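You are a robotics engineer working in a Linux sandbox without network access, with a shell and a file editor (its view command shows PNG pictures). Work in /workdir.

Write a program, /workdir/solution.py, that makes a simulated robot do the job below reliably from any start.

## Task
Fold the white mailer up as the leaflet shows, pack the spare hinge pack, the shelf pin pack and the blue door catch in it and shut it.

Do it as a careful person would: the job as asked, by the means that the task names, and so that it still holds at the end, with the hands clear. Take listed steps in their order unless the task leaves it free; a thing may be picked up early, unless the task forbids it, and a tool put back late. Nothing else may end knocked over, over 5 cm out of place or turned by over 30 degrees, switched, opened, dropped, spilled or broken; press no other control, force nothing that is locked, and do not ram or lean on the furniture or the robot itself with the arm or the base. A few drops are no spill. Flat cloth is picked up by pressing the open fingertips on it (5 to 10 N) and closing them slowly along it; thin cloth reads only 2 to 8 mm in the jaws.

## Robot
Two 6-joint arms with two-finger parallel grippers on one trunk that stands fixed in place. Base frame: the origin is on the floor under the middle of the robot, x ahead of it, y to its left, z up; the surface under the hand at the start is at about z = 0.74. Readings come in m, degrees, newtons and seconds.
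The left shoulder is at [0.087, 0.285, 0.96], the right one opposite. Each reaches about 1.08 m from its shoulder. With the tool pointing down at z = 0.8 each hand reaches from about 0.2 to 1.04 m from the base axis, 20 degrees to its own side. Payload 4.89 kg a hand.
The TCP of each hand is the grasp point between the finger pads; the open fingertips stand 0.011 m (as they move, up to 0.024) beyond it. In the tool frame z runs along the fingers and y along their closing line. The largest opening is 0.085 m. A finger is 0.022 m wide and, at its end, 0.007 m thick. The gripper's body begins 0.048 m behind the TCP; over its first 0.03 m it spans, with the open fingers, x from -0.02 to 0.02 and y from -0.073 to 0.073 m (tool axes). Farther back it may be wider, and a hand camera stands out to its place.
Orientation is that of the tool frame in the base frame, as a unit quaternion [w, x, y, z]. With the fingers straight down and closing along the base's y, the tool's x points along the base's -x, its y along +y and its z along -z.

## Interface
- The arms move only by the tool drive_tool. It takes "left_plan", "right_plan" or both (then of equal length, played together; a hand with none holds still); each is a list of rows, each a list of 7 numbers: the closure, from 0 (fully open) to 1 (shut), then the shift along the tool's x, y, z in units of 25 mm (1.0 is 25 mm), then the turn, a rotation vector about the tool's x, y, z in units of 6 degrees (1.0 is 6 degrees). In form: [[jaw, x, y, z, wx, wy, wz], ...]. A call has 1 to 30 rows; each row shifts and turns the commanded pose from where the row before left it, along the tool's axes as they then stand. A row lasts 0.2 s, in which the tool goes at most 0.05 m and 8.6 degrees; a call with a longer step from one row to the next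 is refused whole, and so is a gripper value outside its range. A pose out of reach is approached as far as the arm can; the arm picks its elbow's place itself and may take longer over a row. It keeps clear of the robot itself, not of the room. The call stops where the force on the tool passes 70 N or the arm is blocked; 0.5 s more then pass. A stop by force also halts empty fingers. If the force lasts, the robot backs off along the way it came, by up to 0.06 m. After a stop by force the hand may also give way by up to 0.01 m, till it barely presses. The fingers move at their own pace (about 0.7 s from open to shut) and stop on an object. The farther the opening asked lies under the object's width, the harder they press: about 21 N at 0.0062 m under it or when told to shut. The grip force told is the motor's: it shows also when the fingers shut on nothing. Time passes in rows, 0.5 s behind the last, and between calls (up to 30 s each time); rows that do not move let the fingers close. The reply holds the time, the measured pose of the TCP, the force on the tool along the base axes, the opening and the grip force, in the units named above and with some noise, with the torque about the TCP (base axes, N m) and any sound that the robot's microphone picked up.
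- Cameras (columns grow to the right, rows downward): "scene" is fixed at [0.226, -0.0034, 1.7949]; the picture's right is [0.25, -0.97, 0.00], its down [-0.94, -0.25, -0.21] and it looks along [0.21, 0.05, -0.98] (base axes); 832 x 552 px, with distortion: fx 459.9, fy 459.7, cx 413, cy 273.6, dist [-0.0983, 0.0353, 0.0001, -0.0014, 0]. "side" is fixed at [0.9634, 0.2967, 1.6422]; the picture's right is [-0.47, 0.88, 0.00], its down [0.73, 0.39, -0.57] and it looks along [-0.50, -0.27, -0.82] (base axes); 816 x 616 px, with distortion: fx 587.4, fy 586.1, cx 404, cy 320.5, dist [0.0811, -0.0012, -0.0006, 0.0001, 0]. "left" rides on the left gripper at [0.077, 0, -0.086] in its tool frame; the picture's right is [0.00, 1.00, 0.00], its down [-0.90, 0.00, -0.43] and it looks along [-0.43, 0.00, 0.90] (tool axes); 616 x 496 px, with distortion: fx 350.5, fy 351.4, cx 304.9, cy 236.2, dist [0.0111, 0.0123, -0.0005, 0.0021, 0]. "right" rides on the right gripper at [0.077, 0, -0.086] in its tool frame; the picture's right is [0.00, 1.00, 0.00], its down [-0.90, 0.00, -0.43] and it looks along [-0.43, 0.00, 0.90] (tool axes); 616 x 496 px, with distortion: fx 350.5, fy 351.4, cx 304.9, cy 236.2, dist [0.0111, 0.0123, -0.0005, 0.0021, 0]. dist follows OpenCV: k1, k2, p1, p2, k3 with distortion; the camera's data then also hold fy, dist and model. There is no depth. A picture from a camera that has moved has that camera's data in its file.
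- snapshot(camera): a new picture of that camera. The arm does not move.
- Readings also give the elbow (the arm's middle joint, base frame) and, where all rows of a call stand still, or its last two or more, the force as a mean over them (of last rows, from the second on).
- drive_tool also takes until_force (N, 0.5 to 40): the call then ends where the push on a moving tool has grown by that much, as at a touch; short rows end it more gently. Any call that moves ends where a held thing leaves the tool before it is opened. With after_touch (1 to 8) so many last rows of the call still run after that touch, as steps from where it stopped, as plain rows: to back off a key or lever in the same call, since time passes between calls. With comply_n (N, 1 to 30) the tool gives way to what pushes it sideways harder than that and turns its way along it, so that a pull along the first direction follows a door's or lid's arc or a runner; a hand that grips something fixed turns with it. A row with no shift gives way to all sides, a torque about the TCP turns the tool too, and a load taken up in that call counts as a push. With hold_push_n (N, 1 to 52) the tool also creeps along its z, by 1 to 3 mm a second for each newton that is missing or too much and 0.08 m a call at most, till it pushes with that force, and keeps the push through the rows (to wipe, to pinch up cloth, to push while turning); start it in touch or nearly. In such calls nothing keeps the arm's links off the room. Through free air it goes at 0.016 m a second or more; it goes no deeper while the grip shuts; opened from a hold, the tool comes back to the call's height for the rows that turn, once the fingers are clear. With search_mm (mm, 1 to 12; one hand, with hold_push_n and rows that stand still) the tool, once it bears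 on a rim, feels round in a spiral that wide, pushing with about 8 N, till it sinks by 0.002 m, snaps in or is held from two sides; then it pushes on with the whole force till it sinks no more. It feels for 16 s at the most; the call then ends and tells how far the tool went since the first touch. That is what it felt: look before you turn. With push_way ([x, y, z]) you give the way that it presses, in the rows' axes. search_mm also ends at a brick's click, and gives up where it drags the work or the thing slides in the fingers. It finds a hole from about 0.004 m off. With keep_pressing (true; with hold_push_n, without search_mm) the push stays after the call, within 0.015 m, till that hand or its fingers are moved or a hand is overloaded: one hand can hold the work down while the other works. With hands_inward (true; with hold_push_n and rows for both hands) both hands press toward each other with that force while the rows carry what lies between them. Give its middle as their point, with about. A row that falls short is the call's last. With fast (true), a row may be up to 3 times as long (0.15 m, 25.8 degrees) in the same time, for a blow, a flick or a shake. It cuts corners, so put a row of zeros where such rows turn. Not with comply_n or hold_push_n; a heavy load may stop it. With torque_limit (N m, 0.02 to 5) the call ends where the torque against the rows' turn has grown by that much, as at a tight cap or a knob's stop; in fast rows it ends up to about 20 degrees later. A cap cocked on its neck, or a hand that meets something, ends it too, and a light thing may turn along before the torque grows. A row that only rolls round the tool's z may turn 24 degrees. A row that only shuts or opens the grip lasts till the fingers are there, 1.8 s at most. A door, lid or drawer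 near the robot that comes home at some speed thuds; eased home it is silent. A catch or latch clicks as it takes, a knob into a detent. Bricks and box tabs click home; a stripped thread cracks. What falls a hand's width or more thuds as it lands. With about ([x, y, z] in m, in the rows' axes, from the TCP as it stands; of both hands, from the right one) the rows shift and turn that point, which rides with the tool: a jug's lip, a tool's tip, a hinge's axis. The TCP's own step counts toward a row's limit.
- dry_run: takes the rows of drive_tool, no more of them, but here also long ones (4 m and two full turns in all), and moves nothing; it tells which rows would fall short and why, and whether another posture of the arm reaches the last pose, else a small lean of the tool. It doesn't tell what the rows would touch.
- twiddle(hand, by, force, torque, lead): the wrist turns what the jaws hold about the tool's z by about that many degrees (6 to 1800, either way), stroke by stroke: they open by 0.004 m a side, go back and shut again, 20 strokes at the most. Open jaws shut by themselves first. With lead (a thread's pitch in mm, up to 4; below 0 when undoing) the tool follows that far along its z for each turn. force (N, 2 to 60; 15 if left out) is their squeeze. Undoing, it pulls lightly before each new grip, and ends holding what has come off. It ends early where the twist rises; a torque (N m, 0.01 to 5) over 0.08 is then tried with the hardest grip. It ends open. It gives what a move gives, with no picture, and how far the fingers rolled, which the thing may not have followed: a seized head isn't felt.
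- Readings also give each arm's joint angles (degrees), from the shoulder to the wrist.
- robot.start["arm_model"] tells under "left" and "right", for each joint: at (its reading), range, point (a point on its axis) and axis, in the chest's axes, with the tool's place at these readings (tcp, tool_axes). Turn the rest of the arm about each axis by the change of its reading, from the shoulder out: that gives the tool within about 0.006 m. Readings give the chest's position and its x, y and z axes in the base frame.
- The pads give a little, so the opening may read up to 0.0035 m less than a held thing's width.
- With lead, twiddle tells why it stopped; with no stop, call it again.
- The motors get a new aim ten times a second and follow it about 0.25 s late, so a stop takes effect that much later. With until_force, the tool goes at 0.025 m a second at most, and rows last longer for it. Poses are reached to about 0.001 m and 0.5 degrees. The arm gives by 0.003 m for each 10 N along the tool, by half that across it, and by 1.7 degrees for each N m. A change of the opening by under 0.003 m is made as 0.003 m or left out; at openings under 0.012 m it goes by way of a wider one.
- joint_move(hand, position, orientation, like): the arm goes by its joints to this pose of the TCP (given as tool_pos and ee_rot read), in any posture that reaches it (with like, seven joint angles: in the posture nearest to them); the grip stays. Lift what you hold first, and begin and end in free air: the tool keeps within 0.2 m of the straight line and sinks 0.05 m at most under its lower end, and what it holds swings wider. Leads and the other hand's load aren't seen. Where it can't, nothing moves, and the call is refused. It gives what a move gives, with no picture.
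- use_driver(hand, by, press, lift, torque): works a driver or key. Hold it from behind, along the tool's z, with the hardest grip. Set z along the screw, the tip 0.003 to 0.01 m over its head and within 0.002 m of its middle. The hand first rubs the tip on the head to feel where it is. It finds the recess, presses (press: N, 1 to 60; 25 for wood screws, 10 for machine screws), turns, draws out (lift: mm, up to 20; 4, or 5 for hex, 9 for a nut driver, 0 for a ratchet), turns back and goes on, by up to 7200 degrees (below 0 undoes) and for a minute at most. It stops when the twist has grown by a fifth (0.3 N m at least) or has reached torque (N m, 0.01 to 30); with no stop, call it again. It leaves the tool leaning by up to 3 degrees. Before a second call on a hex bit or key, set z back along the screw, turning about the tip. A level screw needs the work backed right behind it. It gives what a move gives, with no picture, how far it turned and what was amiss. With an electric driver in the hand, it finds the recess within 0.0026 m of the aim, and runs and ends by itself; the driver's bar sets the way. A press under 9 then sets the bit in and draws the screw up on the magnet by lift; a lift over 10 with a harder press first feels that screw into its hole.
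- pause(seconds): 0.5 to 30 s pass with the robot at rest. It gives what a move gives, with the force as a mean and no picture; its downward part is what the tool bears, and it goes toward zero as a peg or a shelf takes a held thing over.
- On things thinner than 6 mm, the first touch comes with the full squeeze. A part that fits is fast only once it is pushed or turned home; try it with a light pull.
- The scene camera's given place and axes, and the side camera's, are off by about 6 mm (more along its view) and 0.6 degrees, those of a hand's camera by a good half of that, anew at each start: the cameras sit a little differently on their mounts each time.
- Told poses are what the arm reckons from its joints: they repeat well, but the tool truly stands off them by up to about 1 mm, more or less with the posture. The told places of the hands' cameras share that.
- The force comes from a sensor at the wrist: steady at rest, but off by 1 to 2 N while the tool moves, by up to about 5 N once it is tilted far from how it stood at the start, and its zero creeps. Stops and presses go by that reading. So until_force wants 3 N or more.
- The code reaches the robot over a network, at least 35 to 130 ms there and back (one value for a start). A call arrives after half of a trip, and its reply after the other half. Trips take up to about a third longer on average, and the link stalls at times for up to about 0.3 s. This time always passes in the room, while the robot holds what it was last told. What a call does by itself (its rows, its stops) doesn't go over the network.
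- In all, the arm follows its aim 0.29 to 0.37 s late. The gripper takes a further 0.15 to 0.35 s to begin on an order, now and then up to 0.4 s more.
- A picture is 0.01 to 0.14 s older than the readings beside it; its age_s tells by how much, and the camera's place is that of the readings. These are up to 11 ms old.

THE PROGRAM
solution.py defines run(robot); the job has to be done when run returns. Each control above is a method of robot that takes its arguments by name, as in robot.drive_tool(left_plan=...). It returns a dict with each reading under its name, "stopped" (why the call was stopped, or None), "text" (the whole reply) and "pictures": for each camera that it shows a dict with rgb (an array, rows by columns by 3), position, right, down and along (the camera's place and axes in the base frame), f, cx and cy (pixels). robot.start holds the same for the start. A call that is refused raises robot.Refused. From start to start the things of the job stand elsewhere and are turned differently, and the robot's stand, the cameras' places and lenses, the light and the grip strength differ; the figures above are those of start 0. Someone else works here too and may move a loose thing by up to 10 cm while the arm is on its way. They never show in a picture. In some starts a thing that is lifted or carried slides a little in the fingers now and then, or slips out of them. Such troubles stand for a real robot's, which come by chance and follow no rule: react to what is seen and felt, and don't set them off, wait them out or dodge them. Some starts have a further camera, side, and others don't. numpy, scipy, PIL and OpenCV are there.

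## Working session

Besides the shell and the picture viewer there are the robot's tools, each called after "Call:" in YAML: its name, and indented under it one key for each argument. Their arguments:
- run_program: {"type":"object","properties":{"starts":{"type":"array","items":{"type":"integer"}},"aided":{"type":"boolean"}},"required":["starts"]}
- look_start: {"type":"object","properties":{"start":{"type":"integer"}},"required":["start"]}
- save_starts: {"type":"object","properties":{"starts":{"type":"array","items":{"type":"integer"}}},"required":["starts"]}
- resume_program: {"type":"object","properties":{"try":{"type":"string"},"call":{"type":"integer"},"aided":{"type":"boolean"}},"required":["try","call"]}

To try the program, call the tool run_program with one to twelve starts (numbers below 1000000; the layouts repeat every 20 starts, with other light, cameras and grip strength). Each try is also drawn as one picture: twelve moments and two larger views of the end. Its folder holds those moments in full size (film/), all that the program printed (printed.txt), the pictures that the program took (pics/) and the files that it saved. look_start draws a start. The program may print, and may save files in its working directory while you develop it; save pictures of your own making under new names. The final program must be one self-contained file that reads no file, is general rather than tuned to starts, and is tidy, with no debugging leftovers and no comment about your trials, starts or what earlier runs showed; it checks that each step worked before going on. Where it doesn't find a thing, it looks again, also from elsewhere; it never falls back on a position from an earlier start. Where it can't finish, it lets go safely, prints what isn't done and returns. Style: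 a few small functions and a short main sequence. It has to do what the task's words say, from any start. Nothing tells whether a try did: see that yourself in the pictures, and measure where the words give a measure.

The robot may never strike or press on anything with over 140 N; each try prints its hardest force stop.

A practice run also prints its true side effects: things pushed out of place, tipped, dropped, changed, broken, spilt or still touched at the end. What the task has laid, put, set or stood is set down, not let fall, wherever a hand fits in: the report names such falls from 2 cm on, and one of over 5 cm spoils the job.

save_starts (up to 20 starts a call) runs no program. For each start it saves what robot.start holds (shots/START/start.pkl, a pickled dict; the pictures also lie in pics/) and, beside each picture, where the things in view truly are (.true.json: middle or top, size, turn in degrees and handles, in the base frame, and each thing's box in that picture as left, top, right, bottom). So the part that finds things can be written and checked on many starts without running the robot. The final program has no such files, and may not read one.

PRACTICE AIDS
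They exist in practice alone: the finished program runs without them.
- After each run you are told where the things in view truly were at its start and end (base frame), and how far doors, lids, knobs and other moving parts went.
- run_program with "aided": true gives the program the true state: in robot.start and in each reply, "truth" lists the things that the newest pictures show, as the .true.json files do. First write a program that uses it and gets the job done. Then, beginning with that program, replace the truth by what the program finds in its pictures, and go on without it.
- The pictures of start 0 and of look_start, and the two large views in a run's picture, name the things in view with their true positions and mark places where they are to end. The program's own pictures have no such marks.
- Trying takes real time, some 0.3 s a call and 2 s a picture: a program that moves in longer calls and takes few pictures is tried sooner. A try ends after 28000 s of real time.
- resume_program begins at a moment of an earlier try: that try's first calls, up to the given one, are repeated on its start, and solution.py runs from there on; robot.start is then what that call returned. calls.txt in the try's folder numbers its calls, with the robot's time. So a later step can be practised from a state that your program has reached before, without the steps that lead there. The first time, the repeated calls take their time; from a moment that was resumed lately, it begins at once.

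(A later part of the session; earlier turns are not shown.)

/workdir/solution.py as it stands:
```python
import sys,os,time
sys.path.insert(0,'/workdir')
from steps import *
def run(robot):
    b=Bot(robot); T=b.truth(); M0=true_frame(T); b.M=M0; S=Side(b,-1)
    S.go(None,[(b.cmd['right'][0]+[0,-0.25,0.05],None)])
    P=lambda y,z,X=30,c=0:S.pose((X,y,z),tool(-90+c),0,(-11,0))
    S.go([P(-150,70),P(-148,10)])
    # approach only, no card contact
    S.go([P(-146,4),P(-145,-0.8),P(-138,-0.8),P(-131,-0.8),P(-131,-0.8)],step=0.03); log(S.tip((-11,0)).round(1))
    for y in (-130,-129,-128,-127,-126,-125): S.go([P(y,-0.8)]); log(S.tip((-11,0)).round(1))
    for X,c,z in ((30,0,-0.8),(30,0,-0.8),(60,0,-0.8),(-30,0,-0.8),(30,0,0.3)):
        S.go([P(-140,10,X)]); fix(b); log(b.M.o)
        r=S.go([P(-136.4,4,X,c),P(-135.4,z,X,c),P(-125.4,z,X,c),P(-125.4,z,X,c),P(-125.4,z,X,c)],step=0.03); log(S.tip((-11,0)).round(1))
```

```bash
cd /workdir; cat steps.py; cat v21/solution.py; cat mock.py
```

```text
from lib2 import *
FRONT=tool(-90)
def park(S,side=1): return S.pose((230*side,-40,150),FRONT)
def crush(S,P,deep=11):
    S.go([P(-37.5,36),P(-37.5,28),P(-37.5,20),P(-37.5,deep)],step=0.01); wait(S.b,4); show(S.b)
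def front(b,s):
    S=Side(b,s); T=FRONT; nominal(b,'F Lfe Rfe')
    hold(S,(20,22),tool(180,35,135),45,[S.pose((30,-150,70),T),S.pose((30,-148,10),T)])
    P=pry(S,(30,-66.4),-90,63,90)
    W=lambda a,r=52:P(*(np.array([0,1.5])+r*cs(a)+1.5*cs(a-90)))
    S.go([W(a) for a in (105,120,135)],step=0.025); show(b,'',('scene',))
    crush(S,P)
    S.go([W(a) for a in (135,110,95,80)],step=0.03); S.go([P(30,100)]); nominal(b,F=90,Lfe=-30,Rfe=-30); fix(b)
def back(b,s):
    S=Side(b,s); T=FRONT; nominal(b,'tuck')
    S.go([S.pose((200,-80,130),T)]); unhold(S)
    hold(S,(-10,170),tool(180,35,215),45,[S.pose((220,250,110),T),S.pose((0,334,60),T),S.pose((0,334,10),T)],top=40)
    P=pry(S,(0,259.1),90,57,90,True,first=9); nominal(b,'tuck',tuck=36)
    S.go([P(45,75),S.pose((0,272,85),T)],step=0.04); unhold(S); fix(b)
    H=tool(180,35,180); G=lambda y,z,l=0,w=0,at=0:S.pose((20,y,z),tool(0,l,-90),w,(0,at))
    hold(S,(-40,10),H,25,[G(272,85,0,80),G(270,20,0,80)],top=40)
    S.go([G(266,20,0,55),G(262,20,0,30),G(259.1,20,0,10),G(259.1,20,0,0),G(259.1,20,0,0)]); nominal(b,'tuck lid B Lbe Rbe Lwing Rwing')
    H0=lambda a:np.array([66.5,1.5])+194*cs(a)
    C=lambda a:G(*(H0(a)+[0,18.5]))
    S.go([C(a) for a in (6,12,20,28,36,44,52,60)]); show(b); nominal(b,'tuck',B=60,tuck=30)
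    unhold(S); hold(S,(-205,10),tool(180,30,180),40,top=30)
    D=lambda a,w=85:G(*(H0(a)+18.5*cs(a+30)+1.5*cs(a-60)),0,w,-w/2)
    nominal(b,'tuck lid B Lbe Rbe Lwing Rwing')
    S.go([D(60,w) for w in (25,45,65,85,85)]+[D(a) for a in (72,84,96,108,120,132)]); nominal(b,'tuck',B=132); show(b,'',('scene',)); wait(b,1)
    nominal(b,'tuck lid B Lbe Rbe Lwing Rwing')
    S.go([D(a) for a in (120,108,96,84,72,60)]); nominal(b,'tuck',B=66)
    p,R,j=D(60); S.go([(p+[0,0,0.07],R,0.0)]); fix(b); nominal(b)
    P=lambda r,z,l=10:S.pose((0,66.5+r,z),tool(0,l,90),0,(0,6.5))
    S.go([P(175,260,0),P(160,100,15)]); nominal(b,'tuck lid B Lbe Rbe Lwing Rwing')
    S.go([P(60,55,15),P(0,55,15),P(-25,51,10),P(-37.5,43,10)]); show(b)
    crush(S,P)
    S.go([P(-37.5,43),P(-25,55),P(0,58,15),P(20,58,15)],step=0.03); nominal(b,B=90,Lbe=-30,Rbe=-30)
    S.go([P(110,110),S.pose((240,170,130),tool(0))]); fix(b)
def swing(S,hinge,sy,z,orient,angles,rho=45):
    """fold a flap about a vertical hinge; sy=+1 folds toward +Y"""
    out=[]
    for e in angles:
        R=orient(e); d=np.array([cs(e)[0],sy*cs(e)[1],0]); m=np.array([cs(e)[1],-sy*cs(e)[0],0])
        a,c=R[:,0]@m,R[:,1]@m
        out.append(S.pose(np.array([*hinge,z])+rho*d+1.5*m,R,0,(-11*np.clip(4*a,-1,1),-11*np.clip(4*c,-1,1))))
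    return out
BASE=tool(235,18,235)
def take_over(S,N=25,work=None,x=-20):
    hold(S,(x,4),BASE,N,work,via=[S.pose((-130,-85,130),BASE),S.pose((-20,-30,90),BASE)],top=20)
def hand_over(S):
    """holder leaves for its parking place"""
    unhold(S); S.go([park(S)],[S.pose((-20,-30,90),BASE),S.pose((-130,-85,130),BASE),park(S,-1)])
def ears(b,s):
    S=Side(b,s); n=S.n; O=lambda e:tool(np.interp(e,[40,165],[0,-30]),np.interp(e,[60,165],[41,30]),np.interp(e,[50,165],[0,-70]))
    w=swing(S,(105,71),-1,30,O,[-55,-35,-15,10,35,55,75,95,115,130,145,160,170])
    take_over(S,25,[S.pose((260,60,130),tool(-30,20,0)),S.pose((225,135,80),O(0)),S.pose((190,130,40),O(0))],-35); nominal(b,n+'be')
    S.go(w,step=0.03); wait(b,2); show(b,'',('scene',))
    S.go([w[-3],w[-5],w[-6]],step=0.03); nominal(b,n+'be',**{n+'be':92})
    S.go([S.pose((150,0,70),O(95)),S.pose((160,-70,110),tool(-70,10,0))]); show(b); nominal(b)
    w=swing(S,(105,-71),1,30,lambda e:FRONT,[-55,-35,-15,10,35,55,75,95,115,130,145,160,170])
    S.go([S.pose((135,-125,100),FRONT),w[0]]); nominal(b,n+'fe')
    S.go(w[1:],step=0.03); wait(b,2); show(b)
    S.go([w[-3],w[-5],w[-6]],step=0.03); nominal(b,n+'fe',**{n+'fe':92})
    S.go([S.pose((135,-35,100),FRONT)]); nominal(b); fix(b)
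def square(b,s):
    S=Side(b,s); F=lambda y,z:S.pose((80,y,z),tool(-90,10,0),0,(-11,0)); nominal(b,'F')
    S.go([F(-90,100),F(-90,45),F(-76,45),F(-65,45),F(-65,45),F(-70,45),F(-85,45),F(-85,100)]); show(b)
    B=lambda y,x=142:S.pose((x,y,150),tool(0,12,0),0,(0,6.5)); nominal(b,n_wing(S))
    S.go([S.pose((200,-40,130),tool(-60)),B(40,215),B(120,215),B(120),B(90),B(72),B(58),B(58)]); show(b)
    S.go([B(68),B(80),B(100),B(100,215)]); nominal(b); fix(b)
def n_wing(S): return S.n+'wing'
def side(b,s):
    S=Side(b,s); T=tool(0); n=S.n
    S.go([S.pose((258,-6,110),T),S.pose((258,-6,10),T)]); press(b,S.other,40); nominal(b,f'{n}iw {n}wt {n}ow')
    P=pry(S,(178,-6),0,62,100,N=15,first=10)
    W=lambda a,r=48:P(*(np.array([0,1.5])+r*cs(a)+1.5*cs(a-90)))
    S.go([W(a) for a in (115,130,143)],step=0.025); wait(b,3); show(b)
    G=lambda x,z,l=0,w=0,y=0:S.pose((x,-4,z),rot([0,1,0],l)@tool(-90,8,-90),w,(0,y))
    S.go([W(110),P(20,85),G(182,90,0,60),G(182,22,0,60)]); fix(b)
    S.go([G(180,22,0,35),G(178,22,0,10),G(178,22),G(178,22)])
    C=lambda a:G(*(np.array([108.3,22])+70*cs(a)))
    S.go([C(a) for a in range(10,71,10)]); show(b)
    O=lambda x,z,l,w:G(x,z,l,w,-w/2)
    S.go([G(140,84,0,40),O(185,70,10,85),O(180,22,30,85)],step=0.03); show(b)
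    S.go([O(*(np.array([108.3,1.5])+r*cs(a)),l,85) for a,r,l in ((25,66,32),(38,62,35),(52,58,35),(66,54,35),(78,52,38))]+[O(110,58,45,85)],step=0.015); show(b,'',('scene',))
    S.go([O(110,58,45,70),O(110,58,45,55),O(110,58,45,55),O(110,58,20,52),O(110,56,5,48),O(110,42,0,46)],step=0.01); show(b)
    S.go([O(110,30,0,40),O(110,24,0,34)],step=0.006); show(b)
    S.go([O(110,20,0,w) for w in (28,22,22)],step=0.01); show(b); heard(b)
    S.go([O(110,16,0,16),G(105,15,0,8),G(105,15,0,2),G(105,15,0,2)],step=0.01); show(b); heard(b)
    S.go([G(105,15,0,36),G(105,15,0,36)]); nominal(b,**{n+'ow':90,n+'wt':90,n+'iw':90,n+'fe':90,n+'be':90})
    S.go([G(105,75,0,36),S.pose((150,-40,120),FRONT,36)],step=0.03); fix(b,('scene',S.work))
def wing(b,s):
    S=Side(b,s); n=S.n; O=lambda e:tool(np.interp(e,[30,150],[0,-40]),np.interp(e,[20,110],[35,39]),np.interp(e,[20,130],[0,-62]))
    w=swing(S,(97,66.5),-1,124,O,[-45,-25,-10,5,20,35,55,75,95,115,130,145,160,172,182],47)
    S.go([S.pose((220,0,130),O(0)),S.pose((215,120,128),O(0)),w[0]]); nominal(b,n+'wing lid')
    S.go(w[1:6],step=0.03); show(b); S.go(w[6:],step=0.03); wait(b,2); show(b,'',('scene',))
    S.go([w[-3],w[-5],w[-7],w[-8]],step=0.03); nominal(b,n+'wing',**{n+'wing':92})
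    S.go([S.pose((170,0,130),O(60))]); nominal(b); fix(b)
ITEMS={'spare hinge pack':(50,0,(-33,3),18),'shelf pin pack':(42,0,(36,17),22),'blue door catch':(50,90,(34,-33),0)}
def pack(b,name):
    T=fix(b); t=T.get(name) or b.seen[name]; width,turn,spot,off=ITEMS[name]; M=b.M
    xy=M.inv(t['centre'])[:2]; s=1 if xy[0]>0 else -1; h='right' if s>0 else 'left'
    cam=(t['yaw']-M.yaw+turn+180)%180-180; xy=xy+off*cs(cam); spot=np.array(spot)-[0,off]
    def at(xy,z,cam,w): return M.tip((*xy,z),tool(cam,7,cam),1-w/85,(0,0,tipz(width)))
    b.go(**{h:[at(xy,130,cam,width+28),at(xy,40,cam,width+28),at(xy,5,cam,width+28)]},step=0.04)
    b.go(**{h:[at(xy,5,cam,width+10),at(xy,5,cam,width-7),(None,None),(None,None)]})
    b.go(**{h:[at(xy,30,cam,width-7),at(xy,100,cam,width-7),at((s*170,-50),100,-90,width-7),at((spot[0],-40),95,-90,width-7),at((spot[0],min(spot[1],-15)),78,-90,width-7),at(spot,40,-90,width-7),at(spot,15,-90,width-7)]},step=0.04)
    b.go(**{h:[at(spot,5,-90,width-7)]},until_force=5)
    b.go(**{h:[(None,None,1-(width+7)/85),(None,None)]})
    b.go(**{h:[at(spot,35,-90,width+7),at((spot[0],-30),90,-90,width+7),at((s*170,-50),120,-90,width+7),M.tip((s*230,-40,150),FRONT)]},step=0.04)
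def shut(b,s,X=0):
    S=Side(b,s); nominal(b,'lid tuck Lwing Rwing')
    def grip(phi,th,l,d,w=None):
        H=np.array([66.5,64.5])+129.7*cs(180-phi); t=cs(180-phi+th); P=H+d*t+1.5*cs(90-phi+th)
        n=cs(90-phi); w=w or ((H-P)@n+2.5)/(cs(l)@n)
        return P,w
    def A(phi,th,l,d=34,w=None):
        P,w=grip(phi,th,l,d,w); return S.pose((X,*P),tool(0,l,-90),w,(0,w/2))
    S.go([S.pose((200,0,290),tool(0)),S.pose((X,45,290),tool(0,-15,-90),70,(0,35)),A(90,15,-15,45,70)])
    S.go([A(90,th,-15,d,w) for th,d,w in ((30,45,70),(45,44,70),(60,42,66),(75,40,60),(90,38,52),(102,36,45))]+[A(90,111,-15)],step=0.02); show(b,'',('scene',))
    S.go([A(phi,111,np.interp(phi,[25,90],[15,-15])) for phi in (83,76,68,60,52,44)],step=0.03); show(b,'',('scene',))
    S.go([A(phi,111,np.interp(phi,[25,90],[15,-15])) for phi in (37,31,26,21)],step=0.03); show(b,'',('scene',S.work))
    P,w=grip(21,111,15,34); Q=P+w*cs(15); r=np.linalg.norm(Q-[66.5,64.5])
    D=lambda phi,l=0,w=85:S.pose((X,*(np.array([66.5,64.5])+r*cs(180-phi)+2.5*cs(90-phi))),tool(0,l,-90),w,(0,-w/2))
    S.go([D(21,8,w+10),D(21,0,85),D(15),D(10),D(5),D(0),D(-4)]); show(b); heard(b)
    S.go([D(10),S.pose((X,-50,130),tool(0),85),park(S)]); wait(b,3); show(b,'',('scene','side'))
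import sys,os,time
sys.path.insert(0,'/workdir')
from steps import *
def run(robot):
    b=Bot(robot); t0=time.time(); log(time.ctime()); b.seen=b.truth()
    b.M=true_frame(b.truth()); NOM['ang'].clear()
    front(b,-1); back(b,-1); unhold(Side(b,-1)); ears(b,-1); hand_over(Side(b,-1))
    ears(b,1); square(b,1); side(b,1); hand_over(Side(b,1))
    take_over(Side(b,-1)); side(b,-1); wing(b,-1); hand_over(Side(b,-1))
    take_over(Side(b,1)); wing(b,1); hand_over(Side(b,1))
    for name in ITEMS: pack(b,name)
    shut(b,1)
    log(time.time()-t0)
import sys,os,runpy,copy
sys.path.insert(0,'/workdir')
import numpy as np
from scipy.spatial.transform import Rotation as Rot
import dev
from lib import quat2R,R2quat
class Kin:
    def __init__(s,m,chest):
        k=[0,1,3,4,5,6]; s.at=np.array(m['at'])[k]; s.rng=np.array(m['range'])[k]; s.pt=np.array(m['point'])[k]+chest; s.ax=np.array(m['axis'])[k]
        s.ax/=np.linalg.norm(s.ax,axis=1)[:,None]; s.tcp=np.array(m['tcp'])+chest; s.R=Rot.from_matrix(np.array(m['tool_axes']).T).as_matrix()
    def fk(s,q):
        R=np.eye(3);t=np.zeros(3);P=[];A=[]
        Rs=Rot.from_rotvec(s.ax*np.radians(q-s.at)[:,None]).as_matrix()
        for i in range(6):
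            P.append(R@s.pt[i]+t);A.append(R@s.ax[i]); t=t+R@(s.pt[i]-Rs[i]@s.pt[i]);R=R@Rs[i]
        return R@s.tcp+t,R@s.R,np.array(P),np.array(A)
    def ik(s,p,R,q):
        q=q.copy()
        for it in range(25):
            a,B,P,A=s.fk(q); e=np.r_[p-a,0.3*Rot.from_matrix(R@B.T).as_rotvec()]
            if np.linalg.norm(e)<2e-5: break
            J=np.vstack([np.cross(A,a-P).T,0.3*A.T]); d=np.linalg.solve(J.T@J+1e-6*np.eye(6),J.T@e)
            q+=np.degrees(d*min(1,0.4/np.abs(d).max()))
        return q,np.linalg.norm(e)
class Refused(Exception): pass
class Mock:
    Refused=Refused
    def __init__(s,n):
        s.start=dev.start(n); s.T=list(dev.truth(n).values()); s.start['truth']=s.T; s.t=0; s.calls=0; s.dir={}
        s.kin={h:Kin(s.start['arm_model'][h],np.array(s.start['chest position'])) for h in ('left','right')}
        s.q={h:k.at.copy() for h,k in s.kin.items()}; s.P={h:(np.array(s.start[h+'_tool_pos']),quat2R(s.start[h+'_ee_rot'])) for h in s.kin}; s.w={h:0.085 for h in s.kin}
    def reply(s,**k):
        r={'stopped':None,'text':'','clock':s.t,'truth':s.T,'pictures':{}}
        for h in s.kin:
            r.update({h+'_tool_pos':list(s.P[h][0]),h+'_ee_rot':R2quat(s.P[h][1]),h+'_contact_force':[0,0,0],h+'_moment':[0,0,0],h+'_gripper_width':s.w[h],h+'_grasp_force':0,h+'_joint angles':list(np.insert(s.q[h],2,0))})
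        for h in s.kin:
            p,R=s.P[h]
            if p[2]+R[2,2]*0.0242<0.7396 and h in s.dir: r[h+'_contact_force']=list(-20*s.dir[h]); r[h+'_tool_pos']=list(p-0.007*s.dir[h])
        r.update(k); return r
    def drive_tool(s,left_plan=None,right_plan=None,**kw):
        s.calls+=1
        s.moving=[h for h,p in (('left',left_plan),('right',right_plan)) if p]
        if left_plan and right_plan: assert len(left_plan)==len(right_plan)
        N=len(left_plan or right_plan); assert 1<=N<=30; k=3 if kw.get('fast') else 1; said=set(); worst={}
        for i in range(N//2+1 if 'until_force' in kw and N>1 else N):
            for h,plan in (('left',left_plan),('right',right_plan)):
                if not plan: continue
                r=np.array(plan[i]); p,R=s.P[h]
                assert 0<=r[0]<=1 and np.linalg.norm(r[1:4])*0.025<=0.05*k and (np.linalg.norm(r[4:])*6<=8.6*k or (abs(r[4])+abs(r[5])<1e-6 and abs(r[6])*6<=24)),r
                d=R@r[1:4]*[1,1,0]
                if np.linalg.norm(d)>0.05: s.dir[h]=d/np.linalg.norm(d)
                s.P[h]=(p+R@r[1:4]*0.025,R@Rot.from_rotvec(np.radians(r[4:]*6)).as_matrix()); s.w[h]=0.085*(1-r[0])
                q,e=s.kin[h].ik(*s.P[h],s.q[h]); rng=s.kin[h].rng; jump=np.abs(q-s.q[h]).max(); s.q[h]=q
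                if (e>1e-3 or (q<rng[:,0]+3).any() or (q>rng[:,1]-3).any() or abs(np.sin(np.radians(q[4])))<0.2 or jump>35) and h not in said: said.add(h); print('MOCK call',s.calls,'row',i,h,'q',q.round(0),'err',round(e,4),'jump',round(jump))
            for key,d,what in s.gaps():
                if d<worst.get(key,(1e9,))[0]: worst[key]=(d,i,what)
        s.t+=0.2*N+0.7
        import traceback
        where=' '.join(f'{f.name}:{f.lineno}' for f in traceback.extract_stack() if f.filename.endswith(('steps.py',)))
        bad=[f"{k}={v[0]:.0f}@{v[1]}{v[2]}" for k,v in worst.items() if v[0]<{'hands':6,'table':4,'arms':0,'leaflet':15,'card':4}[k.split()[0]]]
        if bad: print('MOCK',s.calls,where,'|',', '.join(bad).replace('card ','').replace('left ','l.').replace('right ','r.'))
        for k,v in {}.items():
            if v[0]<{'hands':6,'table':4,'arms':0,'leaflet':15,'card':4}[k.split()[0]]: print('MOCK call',s.calls,k,np.round(v[0]),'row',v[1],v[2])
        return s.reply()
    def links(s,h):
        a,B,P,A=s.kin[h].fk(s.q[h]); z=B[:,2]; sg=np.sign(A[2]@(P[3]-P[4])); n=A[2]*sg
        w2=a-z*0.242; w1=P[4]; f1=w1+n*0.127; el=P[2]
        seg=[(a-z*0.14,w2-z*0.01,.042),(w2+(w2-w1)*0.1,w1,.042),(w1-n*0.01,f1+n*0.01,.042),(f1,el,.042)]
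        return np.vstack([np.linspace(p,q,20) for p,q,r in seg])
    def gaps(s):
        import geo
        from scipy.spatial import cKDTree
        H={h:geo.hand_points(*s.P[h],s.w[h]) for h in s.kin}; out=[]
        A={h:np.vstack(list(v.values())) for h,v in H.items()}; L={h:s.links(h) for h in s.kin}
        if np.linalg.norm(s.P['left'][0]-s.P['right'][0])<0.4:
            T=cKDTree(A['left']); out.append(min((('hands',T.query(Q,distance_upper_bound=0.03)[0].min()*1000,n) for n,Q in H['right'].items()),key=lambda t:t[1]))
        out.append(('arms',(cKDTree(L['left']).query(L['right'])[0].min()-0.09)*1000,''))
        for h,o in (('left','right'),('right','left')):
            out.append(('arms hand',(cKDTree(L[h]).query(A[o][::5])[0].min()-0.055)*1000,h))
            out.append(('table '+h,min((Q[:,2].min()-0.74)*1000 for n,Q in H[h].items() if n!='pad'),''))
            out.append(('table arm '+h,(L[h][:,2].min()-0.74-0.06)*1000,''))
        import lib2
        N=lib2.NOM
        if N['b'] is not None:
            M=N['b'].M; key=str(sorted(N['ang'].items()))
            if getattr(s,'key',None)!=key: s.key=key; s.trees={k:cKDTree(P) for k,P in geo.mailer_points(N['ang']).items()}
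            for h in s.kin:
                if h not in s.moving: continue
                Hm={n:(Q-M.o)@M.R*1000 for n,Q in H[h].items()}; Hm['arm']=(L[h]-M.o)@M.R*1000
                for k,T in s.trees.items():
                    if k in N['play']: continue
                    flat=T.maxes[2]<4
                    for n,Q in Hm.items():
                        if flat and n=='pad': continue
                        r=50 if n=='arm' else 1.5
                        Q=Q[((Q>T.mins-r-8)&(Q<T.maxes+r+8)).all(1)]
                        if len(Q): out.append((f'card {h} {n}-{k}',T.query(Q,distance_upper_bound=r+8)[0].min()-r,''))
        return out
    def pause(s,seconds): s.calls+=1; s.t+=seconds; return s.reply()
    def snapshot(s,camera): s.calls+=1; return {'stopped':None,'text':'','truth':s.T,'pictures':{camera:s.start['pictures'].get(camera)}}
    def dry_run(s,**k): s.calls+=1; return {'text':'every row is in reach'}
if __name__=='__main__':
    os.makedirs('/tmp/mock',exist_ok=True); os.chdir('/tmp/mock')
    for n in map(int,sys.argv[1:]):
        if os.path.exists('log.txt'): os.remove('log.txt')
        m=Mock(n); runpy.run_path('/workdir/solution.py')['run'](m); print('start',n,'ok; calls',m.calls,'time',round(m.t))
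```

View /workdir/start0/pics/000_scene.png

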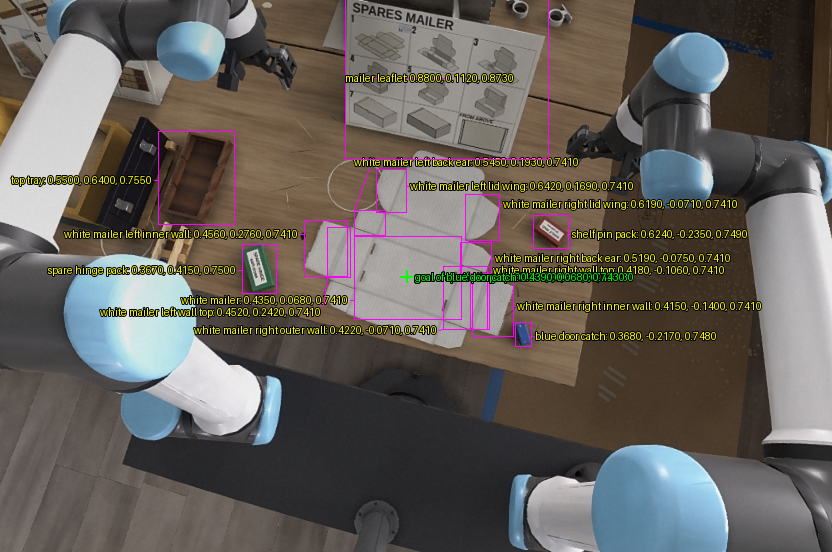

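```bash
cd /workdir; ls runs pics; cat exp19.py; cat geo.py; cat lg; cat dev.py
```

```text
pics:
a.png
b.png
leaf.png
m0.png
m12.png
m16.png
m4.png
m8.png
ortho.png

runs:
002_start0
003_start0
004_start0
005_start0
006_start0
007_start0
008_start0
009_start0
010_start0
011_start0
012_start0
013_start0
013_start13
013_start19
014_start0
014_start13
014_start19
015_start0
015_start19
016_start0
016_start13
016_start19
017_start0
017_start13
017_start19
018_start0
018_start13
018_start19
019_start0
019_start13
020_start0
021_start0
021_start13
021_start19
022_start0
023_start0
024_start0
import sys,os,time
sys.path.insert(0,'/workdir')
from lib2 import *
def wait(b,t): b.last=b.r.pause(seconds=t); b.n+=1
def crush(S,P,deep):
    """tip from 133 deg straight down"""
    S.go([P(-37.5,36),P(-37.5,28),P(-37.5,deep)],step=0.01)
def front(b,hard):
    S=Side(b,1); T=tool(-90)
    hold(S,(20,22),tool(180,35,135),45,[S.pose((30,-150,70),T),S.pose((30,-148,10),T)])
    P=pry(S,(30,-66.4),-90,63,90)
    W=lambda a,r=52:P(*(np.array([0,1.5])+r*cs(a)+1.5*cs(a-90)))
    S.go([W(a) for a in (105,120,135)],step=0.025)
    if hard: crush(S,P,16)
    show(b,'',('scene',)); wait(b,4); show(b)
    S.go([W(a) for a in (110,85,55)]+[P(45,90)],step=0.045); show(b)
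def back(b,hard):
    S=Side(b,1); T=tool(-90)
    S.go([S.pose((200,-80,130),T)],step=0.048)
    hold(S,(-10,170),tool(180,35,215),45,[S.pose((220,250,110),T),S.pose((0,334,60),T),S.pose((0,334,10),T)],top=61)
    P=pry(S,(0,259.1),90,57,90,True,first=9); show(b)
    S.go([P(45,75),S.pose((0,272,85),T)],step=0.04); fix(b)
    H=tool(180,35,180); G=lambda y,z,l=0,w=0:S.pose((20,y,z),tool(0,l,-90),w)
    hold(S,(-40,10),H,25,[G(272,85,0,80),G(270,20,0,80)],top=40)
    S.go([G(266,20,0,55),G(262,20,0,30),G(259.1,20,0,10),G(259.1,20,0,0),G(259.1,20,0,0)])
    def C(a):
        l=np.interp(a,[60,135],[0,25]); v=np.array([66.5,1.5])+194*cs(a)+18.5*cs(90+l); return G(*v,l)
    S.go([C(a) for a in (6,12,20,28,36,44,52,60,68,76,84,75,62,50)],step=0.048); show(b)
    hold(S,(-205,10),tool(180,30,180),40,top=30)
    S.go([C(a) for a in (60,72,84,96,108,120,130,138)],step=0.048); show(b,'',('scene',))
    wait(b,1 if hard else 4)
    S.go([C(a) for a in (125,112,100,88)],step=0.048)
    p,R,j=C(88); S.go([(p,R,0.3),(p,R,0.0),(p+[0,0,0.06],R,0.0)]); fix(b)
    if hard:
        P=lambda r,z,l=10:S.pose((0,66.5+r,z),tool(0,l,90),0,(0,-6.5))
        S.go([P(160,280,0),P(160,100,15),P(60,55,15),P(0,55,15),P(-25,51,10),P(-37.5,43,10)],step=0.045); show(b)
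        crush(S,P,16); show(b); wait(b,4); show(b,'',('scene',))
        S.go([P(-25,55),P(60,70),P(140,120)],step=0.045); fix(b)
        S.go([S.pose((260,200,120),tool(0))],step=0.045)
def swing(S,hinge,sy,z,orient,angles,rho=45):
    """fold a flap about a vertical hinge; sy=+1 folds toward +Y"""
    out=[]
    for e in angles:
        R=orient(e); d=np.array([cs(e)[0],sy*cs(e)[1],0]); m=np.array([cs(e)[1],-sy*cs(e)[0],0])
        a,c=R[:,0]@m,R[:,1]@m
        out.append(S.pose(np.array([*hinge,z])+rho*d+1.5*m,R,0,(-11*np.clip(4*a,-1,1),-11*np.clip(4*c,-1,1))))
    return out
def ears(b,s):
    S=Side(b,s); O=lambda e:tool(np.interp(e,[40,155],[0,-25]),np.interp(e,[60,155],[41,30]),np.interp(e,[50,155],[0,-65]))
    w=swing(S,(105,71),-1,30,O,[-32,-15,10,35,55,75,95,115,130,145,156])
    p,R,j=w[0]; far=S.pose((230,120,90),O(0))
    hold(S,(-45,0),tool(-90,35,180),25,[far,w[0]],top=130)
    S.go(w[1:6],step=0.03); show(b); S.go(w[6:],step=0.03); show(b,'',('scene',))
    S.go([w[-3],S.pose((75,0,60),O(130)),S.pose((90,-30,100),tool(-90,10,0))],step=0.04); show(b)
    w=swing(S,(105,-71),1,30,lambda e:tool(-90),[-35,-15,10,35,55,75,95,115,130,145,156])
    S.go([S.pose((140,-115,100),tool(-90)),w[0]],step=0.045)
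    S.go(w[1:],step=0.03); show(b)
    S.go([w[-3],S.pose((70,-15,100),tool(-90))],step=0.04); fix(b)
def side(b,s):
    S=Side(b,s); T=tool(0)
    S.go([S.pose((200,-20,110),tool(-45)),S.pose((258,0,70),T),S.pose((258,0,10),T)],step=0.048); press(b,S.other,40)
    P=pry(S,(178,0),0,62,100,N=15,first=10)
    W=lambda a,r=48:P(*(np.array([0,1.5])+r*cs(a)+1.5*cs(a-90)))
    S.go([W(a) for a in (115,130,143)],step=0.025); show(b); wait(b,3)
    G=lambda x,z,l=0,w=0,y=0:S.pose((x,-8,z),tool(-90,l,0),w,(0,y))
    S.go([W(110),P(20,85),G(182,90,0,60),G(182,22,0,60)],step=0.045); fix(b)
    S.go([G(180,22,0,35),G(178,22,0,10),G(178,22),G(178,22)])
    C=lambda a:G(*(np.array([108.3,22])+70*cs(a)))
    S.go([C(a) for a in range(10,71,10)]); show(b)
    O=lambda x,z,l,w:G(x,z,l,w,-w/2)
    S.go([G(140,84,0,40),O(185,70,10,85),O(180,22,30,85)],step=0.03); show(b,'',('scene',))
    S.go([O(*(np.array([108.3,1.5])+r*cs(a)),l,85) for a,r,l in ((25,66,32),(38,62,35),(52,58,35),(66,52,35),(78,47,35),(87,43,35))],step=0.015); show(b,'',('scene',))
    S.go([O(110.5,44,35,w) for w in (70,55,42,42)]); show(b)
    S.go([O(110.5,38,15,42)],step=0.01); show(b)
    S.go([O(110.5,20,5,38)],step=0.01); show(b,'',('scene',))
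    S.go([O(110.5,15,0,w) for w in (28,18,10,2,2)],step=0.01); show(b); log([l for l in b.last['text'].split('\n') if 'sound' in l or 'hear' in l])
    S.go([G(105,15,0,40),G(105,15,0,40),G(105,110,0,40)],step=0.03); show(b,'',('scene',S.work))
def run(robot):
    b=Bot(robot); t0=time.time(); log(time.ctime())
    M=b.M=true_frame(b.truth()); hard=round(M.yaw)==-96
    front(b,hard); back(b,hard); ears(b,1); side(b,1)
    log(time.time()-t0)
import numpy as np
from scipy.spatial import cKDTree
from lib import rot
def box(lo,hi,d=4):
    g=[np.linspace(a,b,max(2,int(abs(b-a)/d)+2)) for a,b in zip(lo,hi)]
    I=np.stack(np.meshgrid(*[np.arange(len(a)) for a in g],indexing='ij'),-1).reshape(-1,3)
    I=I[((I==0)|(I==np.array([len(a)-1 for a in g]))).any(1)]
    return np.stack([g[k][I[:,k]] for k in range(3)],1)
def bar(a,b,hx,hw,d=5):
    a=np.array(a,float);b=np.array(b,float);L=np.linalg.norm(b-a);u=(b-a)/L;v=np.array([-u[1],u[0]])
    P=box((-hx,-hw*.7,-hw),(hx,L+hw*.7,hw),d); q=a+P[:,1:2]*u+P[:,2:]*v
    return np.c_[P[:,0],q]
def cyl(r,z0,z1,d=8):
    t,z=np.meshgrid(np.linspace(0,2*np.pi,int(6.3*r/d)),np.linspace(z0,z1,int(abs(z1-z0)/d)+2))
    return np.c_[r*np.cos(t.ravel()),r*np.sin(t.ravel()),z.ravel()]
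_c={}
def gripper(w):
    """points in tool mm; returns dict part->points"""
    w=round(w)
    if w in _c: return _c[w]
    h=w/2; a=np.arcsin((h-5)/57.15); tz=24.2-57.15*(1-np.cos(a)); f=w/85
    pad=np.vstack([box((-11,h,tz-37.5),(11,h+6.5,tz),2.5),box((-10,h+6.5,tz-37.5),(10,h+13,tz-6.5),3)])
    el=(h+25,tz-48); top=(55+10*np.sin(f*np.pi/2),-66-24*f)
    link=np.vstack([bar((h+7,tz-44),el,14,6),bar(el,top,14,6),bar((h+8,tz-46),(13,-84),19,6),bar(top,(30,-90),8,5)])
    m=lambda P:np.vstack([P,P*[1,-1,1]])
    cam=box((-12,-15,-19),(12,15,19),6)@rot([0,1,0],-25.5).T+[83,0,-104]
    out={'pad':m(pad),'link':m(link),'palm':np.vstack([box((-20,-25,-62),(20,25,-48),6),box((-21,-40,-98),(21,40,-62),6),cyl(38,-98,-150),cyl(44,-150,-290)]),'cam':np.vstack([cam,box((35,-7,-128),(70,7,-110),6),box((-58,-19,-133),(-35,19,-80),6)])}
    _c[w]=out; return out
def hand_points(p,R,w):
    g=gripper(w*1000); return {k:P@R.T/1000+p for k,P in g.items()}
EAR=[(0,2.5),(63,2.5),(63,45),(38,60.5),(0,60.5)]
WING=[(0,2),(10,4),(20,10),(40,33),(54,57),(54,107),(0,124)]
def fill(poly,d=3):
    import cv2
    poly=np.array(poly,float); lo=poly.min(0);hi=poly.max(0)
    G=np.stack(np.meshgrid(np.arange(lo[0],hi[0],d),np.arange(lo[1],hi[1],d)),-1).reshape(-1,2)
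    G=G[[cv2.pointPolygonTest(poly.astype(np.float32),(float(x),float(y)),False)>=0 for x,y in G]]
    E=np.vstack([np.linspace(a,b,int(np.linalg.norm(b-a)/2)+2) for a,b in zip(poly,np.roll(poly,1,0))])
    P=np.vstack([G,E]); return np.c_[P,np.zeros(len(P))]
rect=lambda x0,x1,y0,y1:[(x0,y0),(x1,y0),(x1,y1),(x0,y1)]
PARTS={'base':(None,None,None,rect(-108.3,108.3,-66.5,66.5)),'F':('base',(0,-66.5),(-1,0),rect(-105,105,-129.4,-66.5)),'B':('base',(0,66.5),(1,0),rect(-105,105,66.5,129.4)),
 'lid':('B',(0,129.4),(1,0),rect(-97,97,129.4,259.1)),'tuck':('lid',(0,259.1),(1,0),rect(-93,93,259.1,316))}
for n,s in (('L',-1),('R',1)):
    PARTS[n+'fe']=('F',(105*s,0),(0,-s),[(s*(105+a),-66.5-b) for a,b in EAR]); PARTS[n+'be']=('B',(105*s,0),(0,-s),[(s*(105+a),66.5+b) for a,b in EAR])
    PARTS[n+'wing']=('lid',(97*s,0),(0,-s),[(s*(97+a),129.4+b) for a,b in WING])
    PARTS[n+'ow']=('base',(108.3*s,0),(0,-s),rect(108.3*s,171.3*s,-66,66)); PARTS[n+'wt']=(n+'ow',(171.3*s,0),(0,-s),rect(171.3*s,178*s,-64,64)); PARTS[n+'iw']=(n+'wt',(178*s,0),(0,-s),rect(178*s,240*s,-62,62))
FILL={k:fill(v[3]) for k,v in PARTS.items()}
def panels(ang):
    X={}
    for k,(par,pv,ax,_) in PARTS.items():
        if par is None: X[k]=(np.eye(3),np.array([0,0,1.5])); continue
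        R,t=X[par]; Q=rot([*ax,0],ang.get(k,0)); pv=np.array([*pv,0.]); X[k]=(R@Q,t+R@(pv-Q@pv))
    return X
def mailer_points(ang): return {k:FILL[k]@R.T+t for k,(R,t) in panels(ang).items()}
def clear(M,tip,ang,thr=6):
    """tip=(p,R,jaw) base frame; prints near pairs"""
    H={k:(P-M.o)@M.R*1000 for k,P in hand_points(tip[0],tip[1],0.085*(1-tip[2])).items()}; out=[]
    for k,P in mailer_points(ang).items():
        T=cKDTree(P)
        for n,Q in H.items():
            d=T.query(Q,distance_upper_bound=20)[0].min()-1.5
            if d<thr: out.append(f'{n}-{k}:{d:.0f}')
    for n,Q in H.items():
        if Q[:,2].min()<thr: out.append(f'{n}-table:{Q[:,2].min():.0f}')
    return ' '.join(out)
def draw(M,tips,ang,name='/workdir/pics/a.png',S=1.1):
    import cv2
    out=[]
    sets=[(P,(200,200,200) if k=='base' else (90+40*(i%4),150,255-30*(i%5))) for i,(k,P) in enumerate(mailer_points(ang).items())]
    for t,c in zip(tips,((60,60,255),(60,200,60),(255,100,0),(0,200,200))): sets+=[((P-M.o)@M.R*1000,c) for P in hand_points(t[0],t[1],0.085*(1-t[2])).values()]
    for a,b,oy in ((0,2,400),(1,2,400),(0,1,280)):
        im=np.zeros((440,540,3),np.uint8)
        for P,c in sets:
            u=(270+P[:,a]*S).astype(int);v=(oy-P[:,b]*S).astype(int);ok=(u>=0)&(u<540)&(v>=0)&(v<440); im[v[ok],u[ok]]=c
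        out.append(im)
    cv2.imwrite(name,np.hstack(out))
#!/bin/bash
# usage: lg RUN_START [from] [to]
sed -n "${2:-1},${3:-9999}p" /workdir/runs/$1/log.txt | sed -e 's/ a=[0-9.]*//' -e 's/   ##  hold/#/' -e 's/\.0 / /g' -e 's/\]  /] /' -e 's/\. / /g' -e 's/\.\]/]/g' | cut -c1-170
import numpy as np, cv2, json, glob, pickle
def project(cam,P):
    P=np.asarray(P,float)-np.asarray(cam['position'])
    x=P@np.asarray(cam['right']); y=P@np.asarray(cam['down']); z=P@np.asarray(cam['along'])
    x=x/z;y=y/z
    k1,k2,p1,p2,k3=cam['dist']
    r2=x*x+y*y; g=1+k1*r2+k2*r2*r2+k3*r2**3
    xd=x*g+2*p1*x*y+p2*(r2+2*x*x); yd=y*g+p1*(r2+2*y*y)+2*p2*x*y
    return np.stack([cam['f']*xd+cam['cx'],cam['fy']*yd+cam['cy']],-1)
def truth(s):
    T={}
    for f in glob.glob(f'/workdir/shots/{s}/pics/*.true.json'):
        for t in json.load(open(f))['things']: T[t['name']]=t
    return T
def start(s): return pickle.load(open(f'/workdir/shots/{s}/start.pkl','rb'))
```

View /workdir/pics/leaf.png

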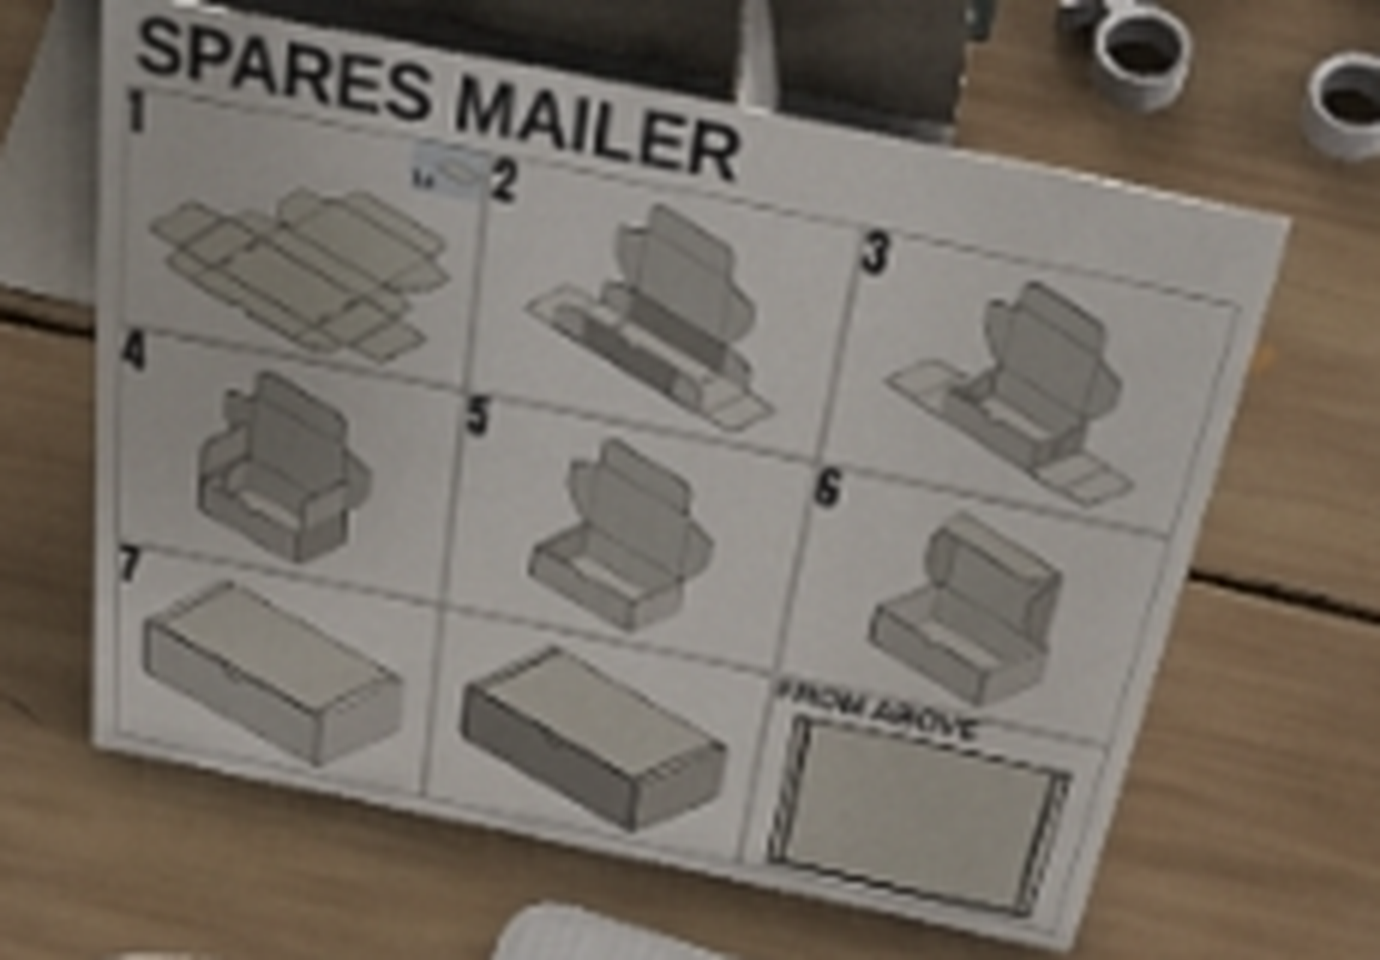

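```bash
cd /workdir; ./lg 019_start0 | head -150; ls runs/019_start0 runs/021_start13
```

```text
Mon Dec 28 08:01:37 2026
[1] l t=3.8 e=0.8 F=-0.2 2 -1.1 w=0 
[1] r t=3.8 e=0.7 F=-0.2 0.5 0.4 w=0 
[2] l t=4.7 e=1.1 F=-0.1 0.8 3.1 w=0 
[3] l t=5.8 e=0.2 F=-0.8 -6 35.5 w=0 
[4] r t=7.4 e=7 F=0.3 -20.6 2.9 w=0 
N 21.046460025412934 -0.21378920158410253
shift -5.58274810027568 c 7.41725189972432
[5] r t=10.5 e=3.2 F=0.8 -3.7 6.1 w=0 
[6] r t=11.8 e=1.6 F=-0.5 -1.3 3.3 w=0 
[7] r t=13.3 e=10.7 F=0.9 -2.8 24.3 w=0 
# [-2  5 44] [-0 -0] -95 0 F=147.7 Lfe=-28.1 Rfe=-28.1
# [-3  4 44] [-0 -0] -95 0 F=153.4 Lfe=-52.8 Rfe=-52.8
[10] r t=20.5 e=0.5 F=0 0 -0.6 w=0 
# [-3  4 44] [-0 -0] -95 0 F=87.7 Lfe=-25.1 Rfe=-25.1
[11] r t=22 e=0.8 F=-0.4 -0 -0.7 w=0 
[12] l t=26.1 e=8.6 F=-1.3 -1 13.7 w=0 
[12] r t=26.1 e=0.6 F=0.7 -0 0.2 w=0 
[13] l t=26.9 e=1.1 F=0.6 -6.5 32.8 w=0 
[14] l t=28 e=1.1 F=-1.9 -9.7 44.7 w=0 
[15] r t=29.8 e=7.2 F=-1.2 18.6 -0.3 w=0 
N 18.721008403447147 1.96422046860123
shift -1.901618270455458 c 7.098381729544542
[16] r t=32.9 e=0.8 F=-0.1 0.1 0.3 w=0 
# [ -2 -10  45] [-0 -0] -95 0 tuck=36.5
[17] r t=34.4 e=1.3 F=-0.4 -0.2 -0.2 w=0 
# [ -2 -10  45] [-0 -0] -95 0 tuck=36.5
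[19] l t=38.3 e=6.7 F=1.2 -2.4 28.5 w=0 
[19] r t=38.3 e=0.6 F=0 -0.1 0.1 w=81 
[20] l t=39.2 e=2.2 F=1.3 -8.6 56 w=0 
[21] l t=40.3 e=2.6 F=1.7 -3.1 27 w=0 
[22] r t=42.4 e=1.9 F=0 1.9 2.6 w=3 
[23] r t=46 e=0.3 F=-0.7 0.8 0.2 w=3 
# [ 1 -1 24] [-0  1] -95 0 F=87.6 B=46.8 lid=4.3 tuck=38.8 Lfe=-25.1
[24] l t=47.9 e=5.6 F=0.4 1.7 0.3 w=0 
[25] l t=48.8 e=2 F=2.8 -2.9 25.1 w=0 
[26] l t=49.9 e=1.8 F=4.9 -5.1 40.8 w=0 
[27] r t=52.1 e=4.4 F=1.8 -5.4 5.7 w=3 
# [ 5 -5 40] [ 0 -4] -95 0 F=87.5 lid=9 tuck=-24.4 Lfe=-25.1 Rfe=-25.1
[30] r t=55.2 e=1.6 F=1.1 -0.2 2.1 w=3 
[31] r t=58.2 e=0.4 F=0.5 -0.8 -0.6 w=85 
# [ 5 -5 40] [ 0 -4] -95 0 F=87.5 B=64.1 lid=1 tuck=5.2 Lfe=-25.1 Liw=0.4
[33] r t=61.9 e=2.1 F=-1.4 6.1 2.6 w=0 
# [ 4 -5 41] [ 0 -0] -95 0 F=87.5 B=136.7 lid=1.6 Lfe=-25.1 Lbe=-1.6 Rbe=-1.6
[34] r t=63.4 e=15.6 F=0.6 5 32.8 w=0 
# [ 4 -4 40] [ 0 -0] -95 0 F=87.5 B=144.1 lid=1.6 Lfe=-25.1 Lbe=-12.8 Rbe=-12.8
# [ 4 -4 40] [ 0 -0] -95 0 F=87.5 B=152.6 lid=1.6 Lfe=-25.1 Lbe=-43.1 Rbe=-43.1
[37] r t=69.9 e=0.6 F=-0.3 0.5 0.1 w=0 
# [ 4 -5 41] [ 0 -0] -95 0 B=87 lid=1.5 tuck=4.8 Lfe=-25.1 Lbe=-17.5 Rbe=-17.5
[39] r t=72.8 e=0.7 F=-0.4 -0 -0.1 w=0 
[40] l t=78.8 e=8.7 F=1.5 -0.3 14.6 w=0 
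[40] r t=78.8 e=1.3 F=1.4 0.4 0.3 w=0 
[41] l t=79.7 e=0.8 F=1.1 -5.6 42.8 w=0 
[42] l t=80.8 e=0.9 F=0.9 -3.3 24.3 w=0 
[43] r t=82.7 e=0.9 F=2.9 -0.4 -0.6 w=0 
# [ 1 -3 25] [-1  0] -95 0 F=87.5 B=88.3 Lfe=-25.1 Lbe=-17.5 Rfe=-25.1 Rbe=68.6
[44] r t=84.5 e=0.8 F=1.9 -1.5 0 w=0 
# [ 1 -3 24] [-1  0] -95 0 F=87.5 B=80.9 Lfe=-25.1 Lbe=-17.5 Rfe=-25.1 Rbe=151.5
[46] r t=88.1 e=1.2 F=0.4 0.3 -0.7 w=0 
# [ 1 -3 24] [-1  0] -95 0 F=87.5 B=80.4 lid=1.2 Lfe=-25.1 Lbe=-17.5 Rfe=-25.1 Rbe=77.3
[47] r t=89.9 e=1.4 F=0 -0.1 0.3 w=0 
[48] r t=92.6 e=1.1 F=0.8 0.9 0.4 w=0 
# [-0 -2 24] [-1  1] -95 0 F=81.3 B=80.4 lid=1.1 Lfe=-25.1 Lbe=-17.5 Rfe=153.6 Rbe=77.3
[49] r t=94.1 e=1.3 F=0.3 0.2 -0.7 w=0 
# [-1 -3 25] [-1  1] -95 0 F=80.2 B=80.4 lid=1.1 Lfe=-25.1 Lbe=-17.5 Rfe=78.1 Rbe=77.3
[51] r t=97.6 e=1.8 F=-0.3 0.2 0.2 w=0 
[52] l t=98.7 e=0.5 F=0.3 -3.1 39.3 w=0 
[53] r t=100.4 e=6.8 F=23.7 -1 8.7 w=0 
N 23.97334800708752 -0.22833309006276004
shift -2.74560198416944 c 7.25439801583056
[54] r t=103.7 e=2 F=2.4 -0.8 0.4 w=0 
[55] r t=105 e=1.7 F=1.8 -0.1 1.1 w=0 
# [-7 -3 38] [1 0] -95 0 F=80.2 B=80.4 Lfe=-25.1 Lbe=-17.5 Rfe=78 Rbe=77.3 Row=1.6 Rwt=11.3 Riw=134.2
[57] r t=112.7 e=1.7 F=-0.1 -0 -0.1 w=60 
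# [-6 -3 39] [1 0] -95 0 F=80.2 B=80.4 Lfe=-25.1 Lbe=-17.5 Rfe=78 Rbe=77.2 Row=0.9 Rwt=1.3 Riw=76.1
[59] r t=114.8 e=1.2 F=0.4 2.2 0.1 w=3 
[60] r t=116.9 e=2.9 F=-1.2 3.3 -8.3 w=3 
# [-5 -4 39] [0 0] -95 0 F=79.6 B=78 Lfe=-25.1 Lbe=-17.5 Rfe=84.7 Rbe=84.2 Row=70.1 Rwt=-2.1 Riw=22.2
[61] r t=118.8 e=1 F=1.2 0.2 -0.1 w=85 
# [-6 -3 39] [0 0] -95 0 F=79.6 B=78 Lfe=-25.1 Lbe=-17.5 Rfe=78 Rbe=77.3 Row=30.6 Rwt=1.4 Riw=64.5
[63] r t=121.2 e=1.5 F=3.7 0.8 0.5 w=85 
# [-5 -3 39] [0 0] -95 0 F=79.2 B=76.9 Lfe=-25.1 Lbe=-17.5 Rfe=89 Rbe=88.9 Row=87.5 Rwt=1.4 Riw=64.2
[65] r t=122.8 e=3.9 F=10.5 -0.6 0.1 w=65 
# [-6 -3 39] [0 0] -95 0 F=79.2 B=76.9 Lfe=-25.1 Lbe=-17.5 Rfe=83.6 Rbe=82.6 Row=66.4 Rwt=-6.3 Riw=98.3
[66] r t=124 e=2 F=4 -0.4 4.2 w=60 
# [-5 -3 39] [0 0] -95 0 F=79.2 B=76.9 Lfe=-25.1 Lbe=-17.5 Rfe=85.6 Rbe=84.9 Row=73.8 Rwt=-1.9 Riw=108.2
[67] r t=125.3 e=5.9 F=-1.4 0.6 11.1 w=62 
# [-5 -3 39] [0 0] -95 0 F=79.2 B=77.5 Lfe=-25.1 Lbe=-17.5 Rfe=86.2 Rbe=88.6 Row=76.2 Riw=107.3
[69] r t=127.8 e=3.8 F=-8.5 1.4 7.4 w=61 
# [-5 -3 38] [0 0] -95 0 F=79.2 B=78.5 Lfe=-25.1 Lbe=-17.5 Rfe=83.9 Rbe=83.5 Row=67.6 Rwt=4.6 Riw=104.8
[]
[70] r t=129.4 e=19.5 F=0.4 -0.2 -0.1 w=41 STOP stopped in row 6 (right hand): the held thing left the tool; the comma
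# [-7 -3 38] [ 0 -1] -95 0 F=81.6 B=78.8 Lfe=-25.1 Lbe=-17.5 Low=0.7 Rfe=81.9 Rbe=80.1 Row=55.7 Rwt=1.5 Riw=68.6
592.9607667922974
runs/019_start0:
calls.txt
film
film.png
log.txt
pics
printed.txt
solution.py

runs/021_start13:
calls.txt
film
film.png
log.txt
pics
printed.txt
solution.py
```

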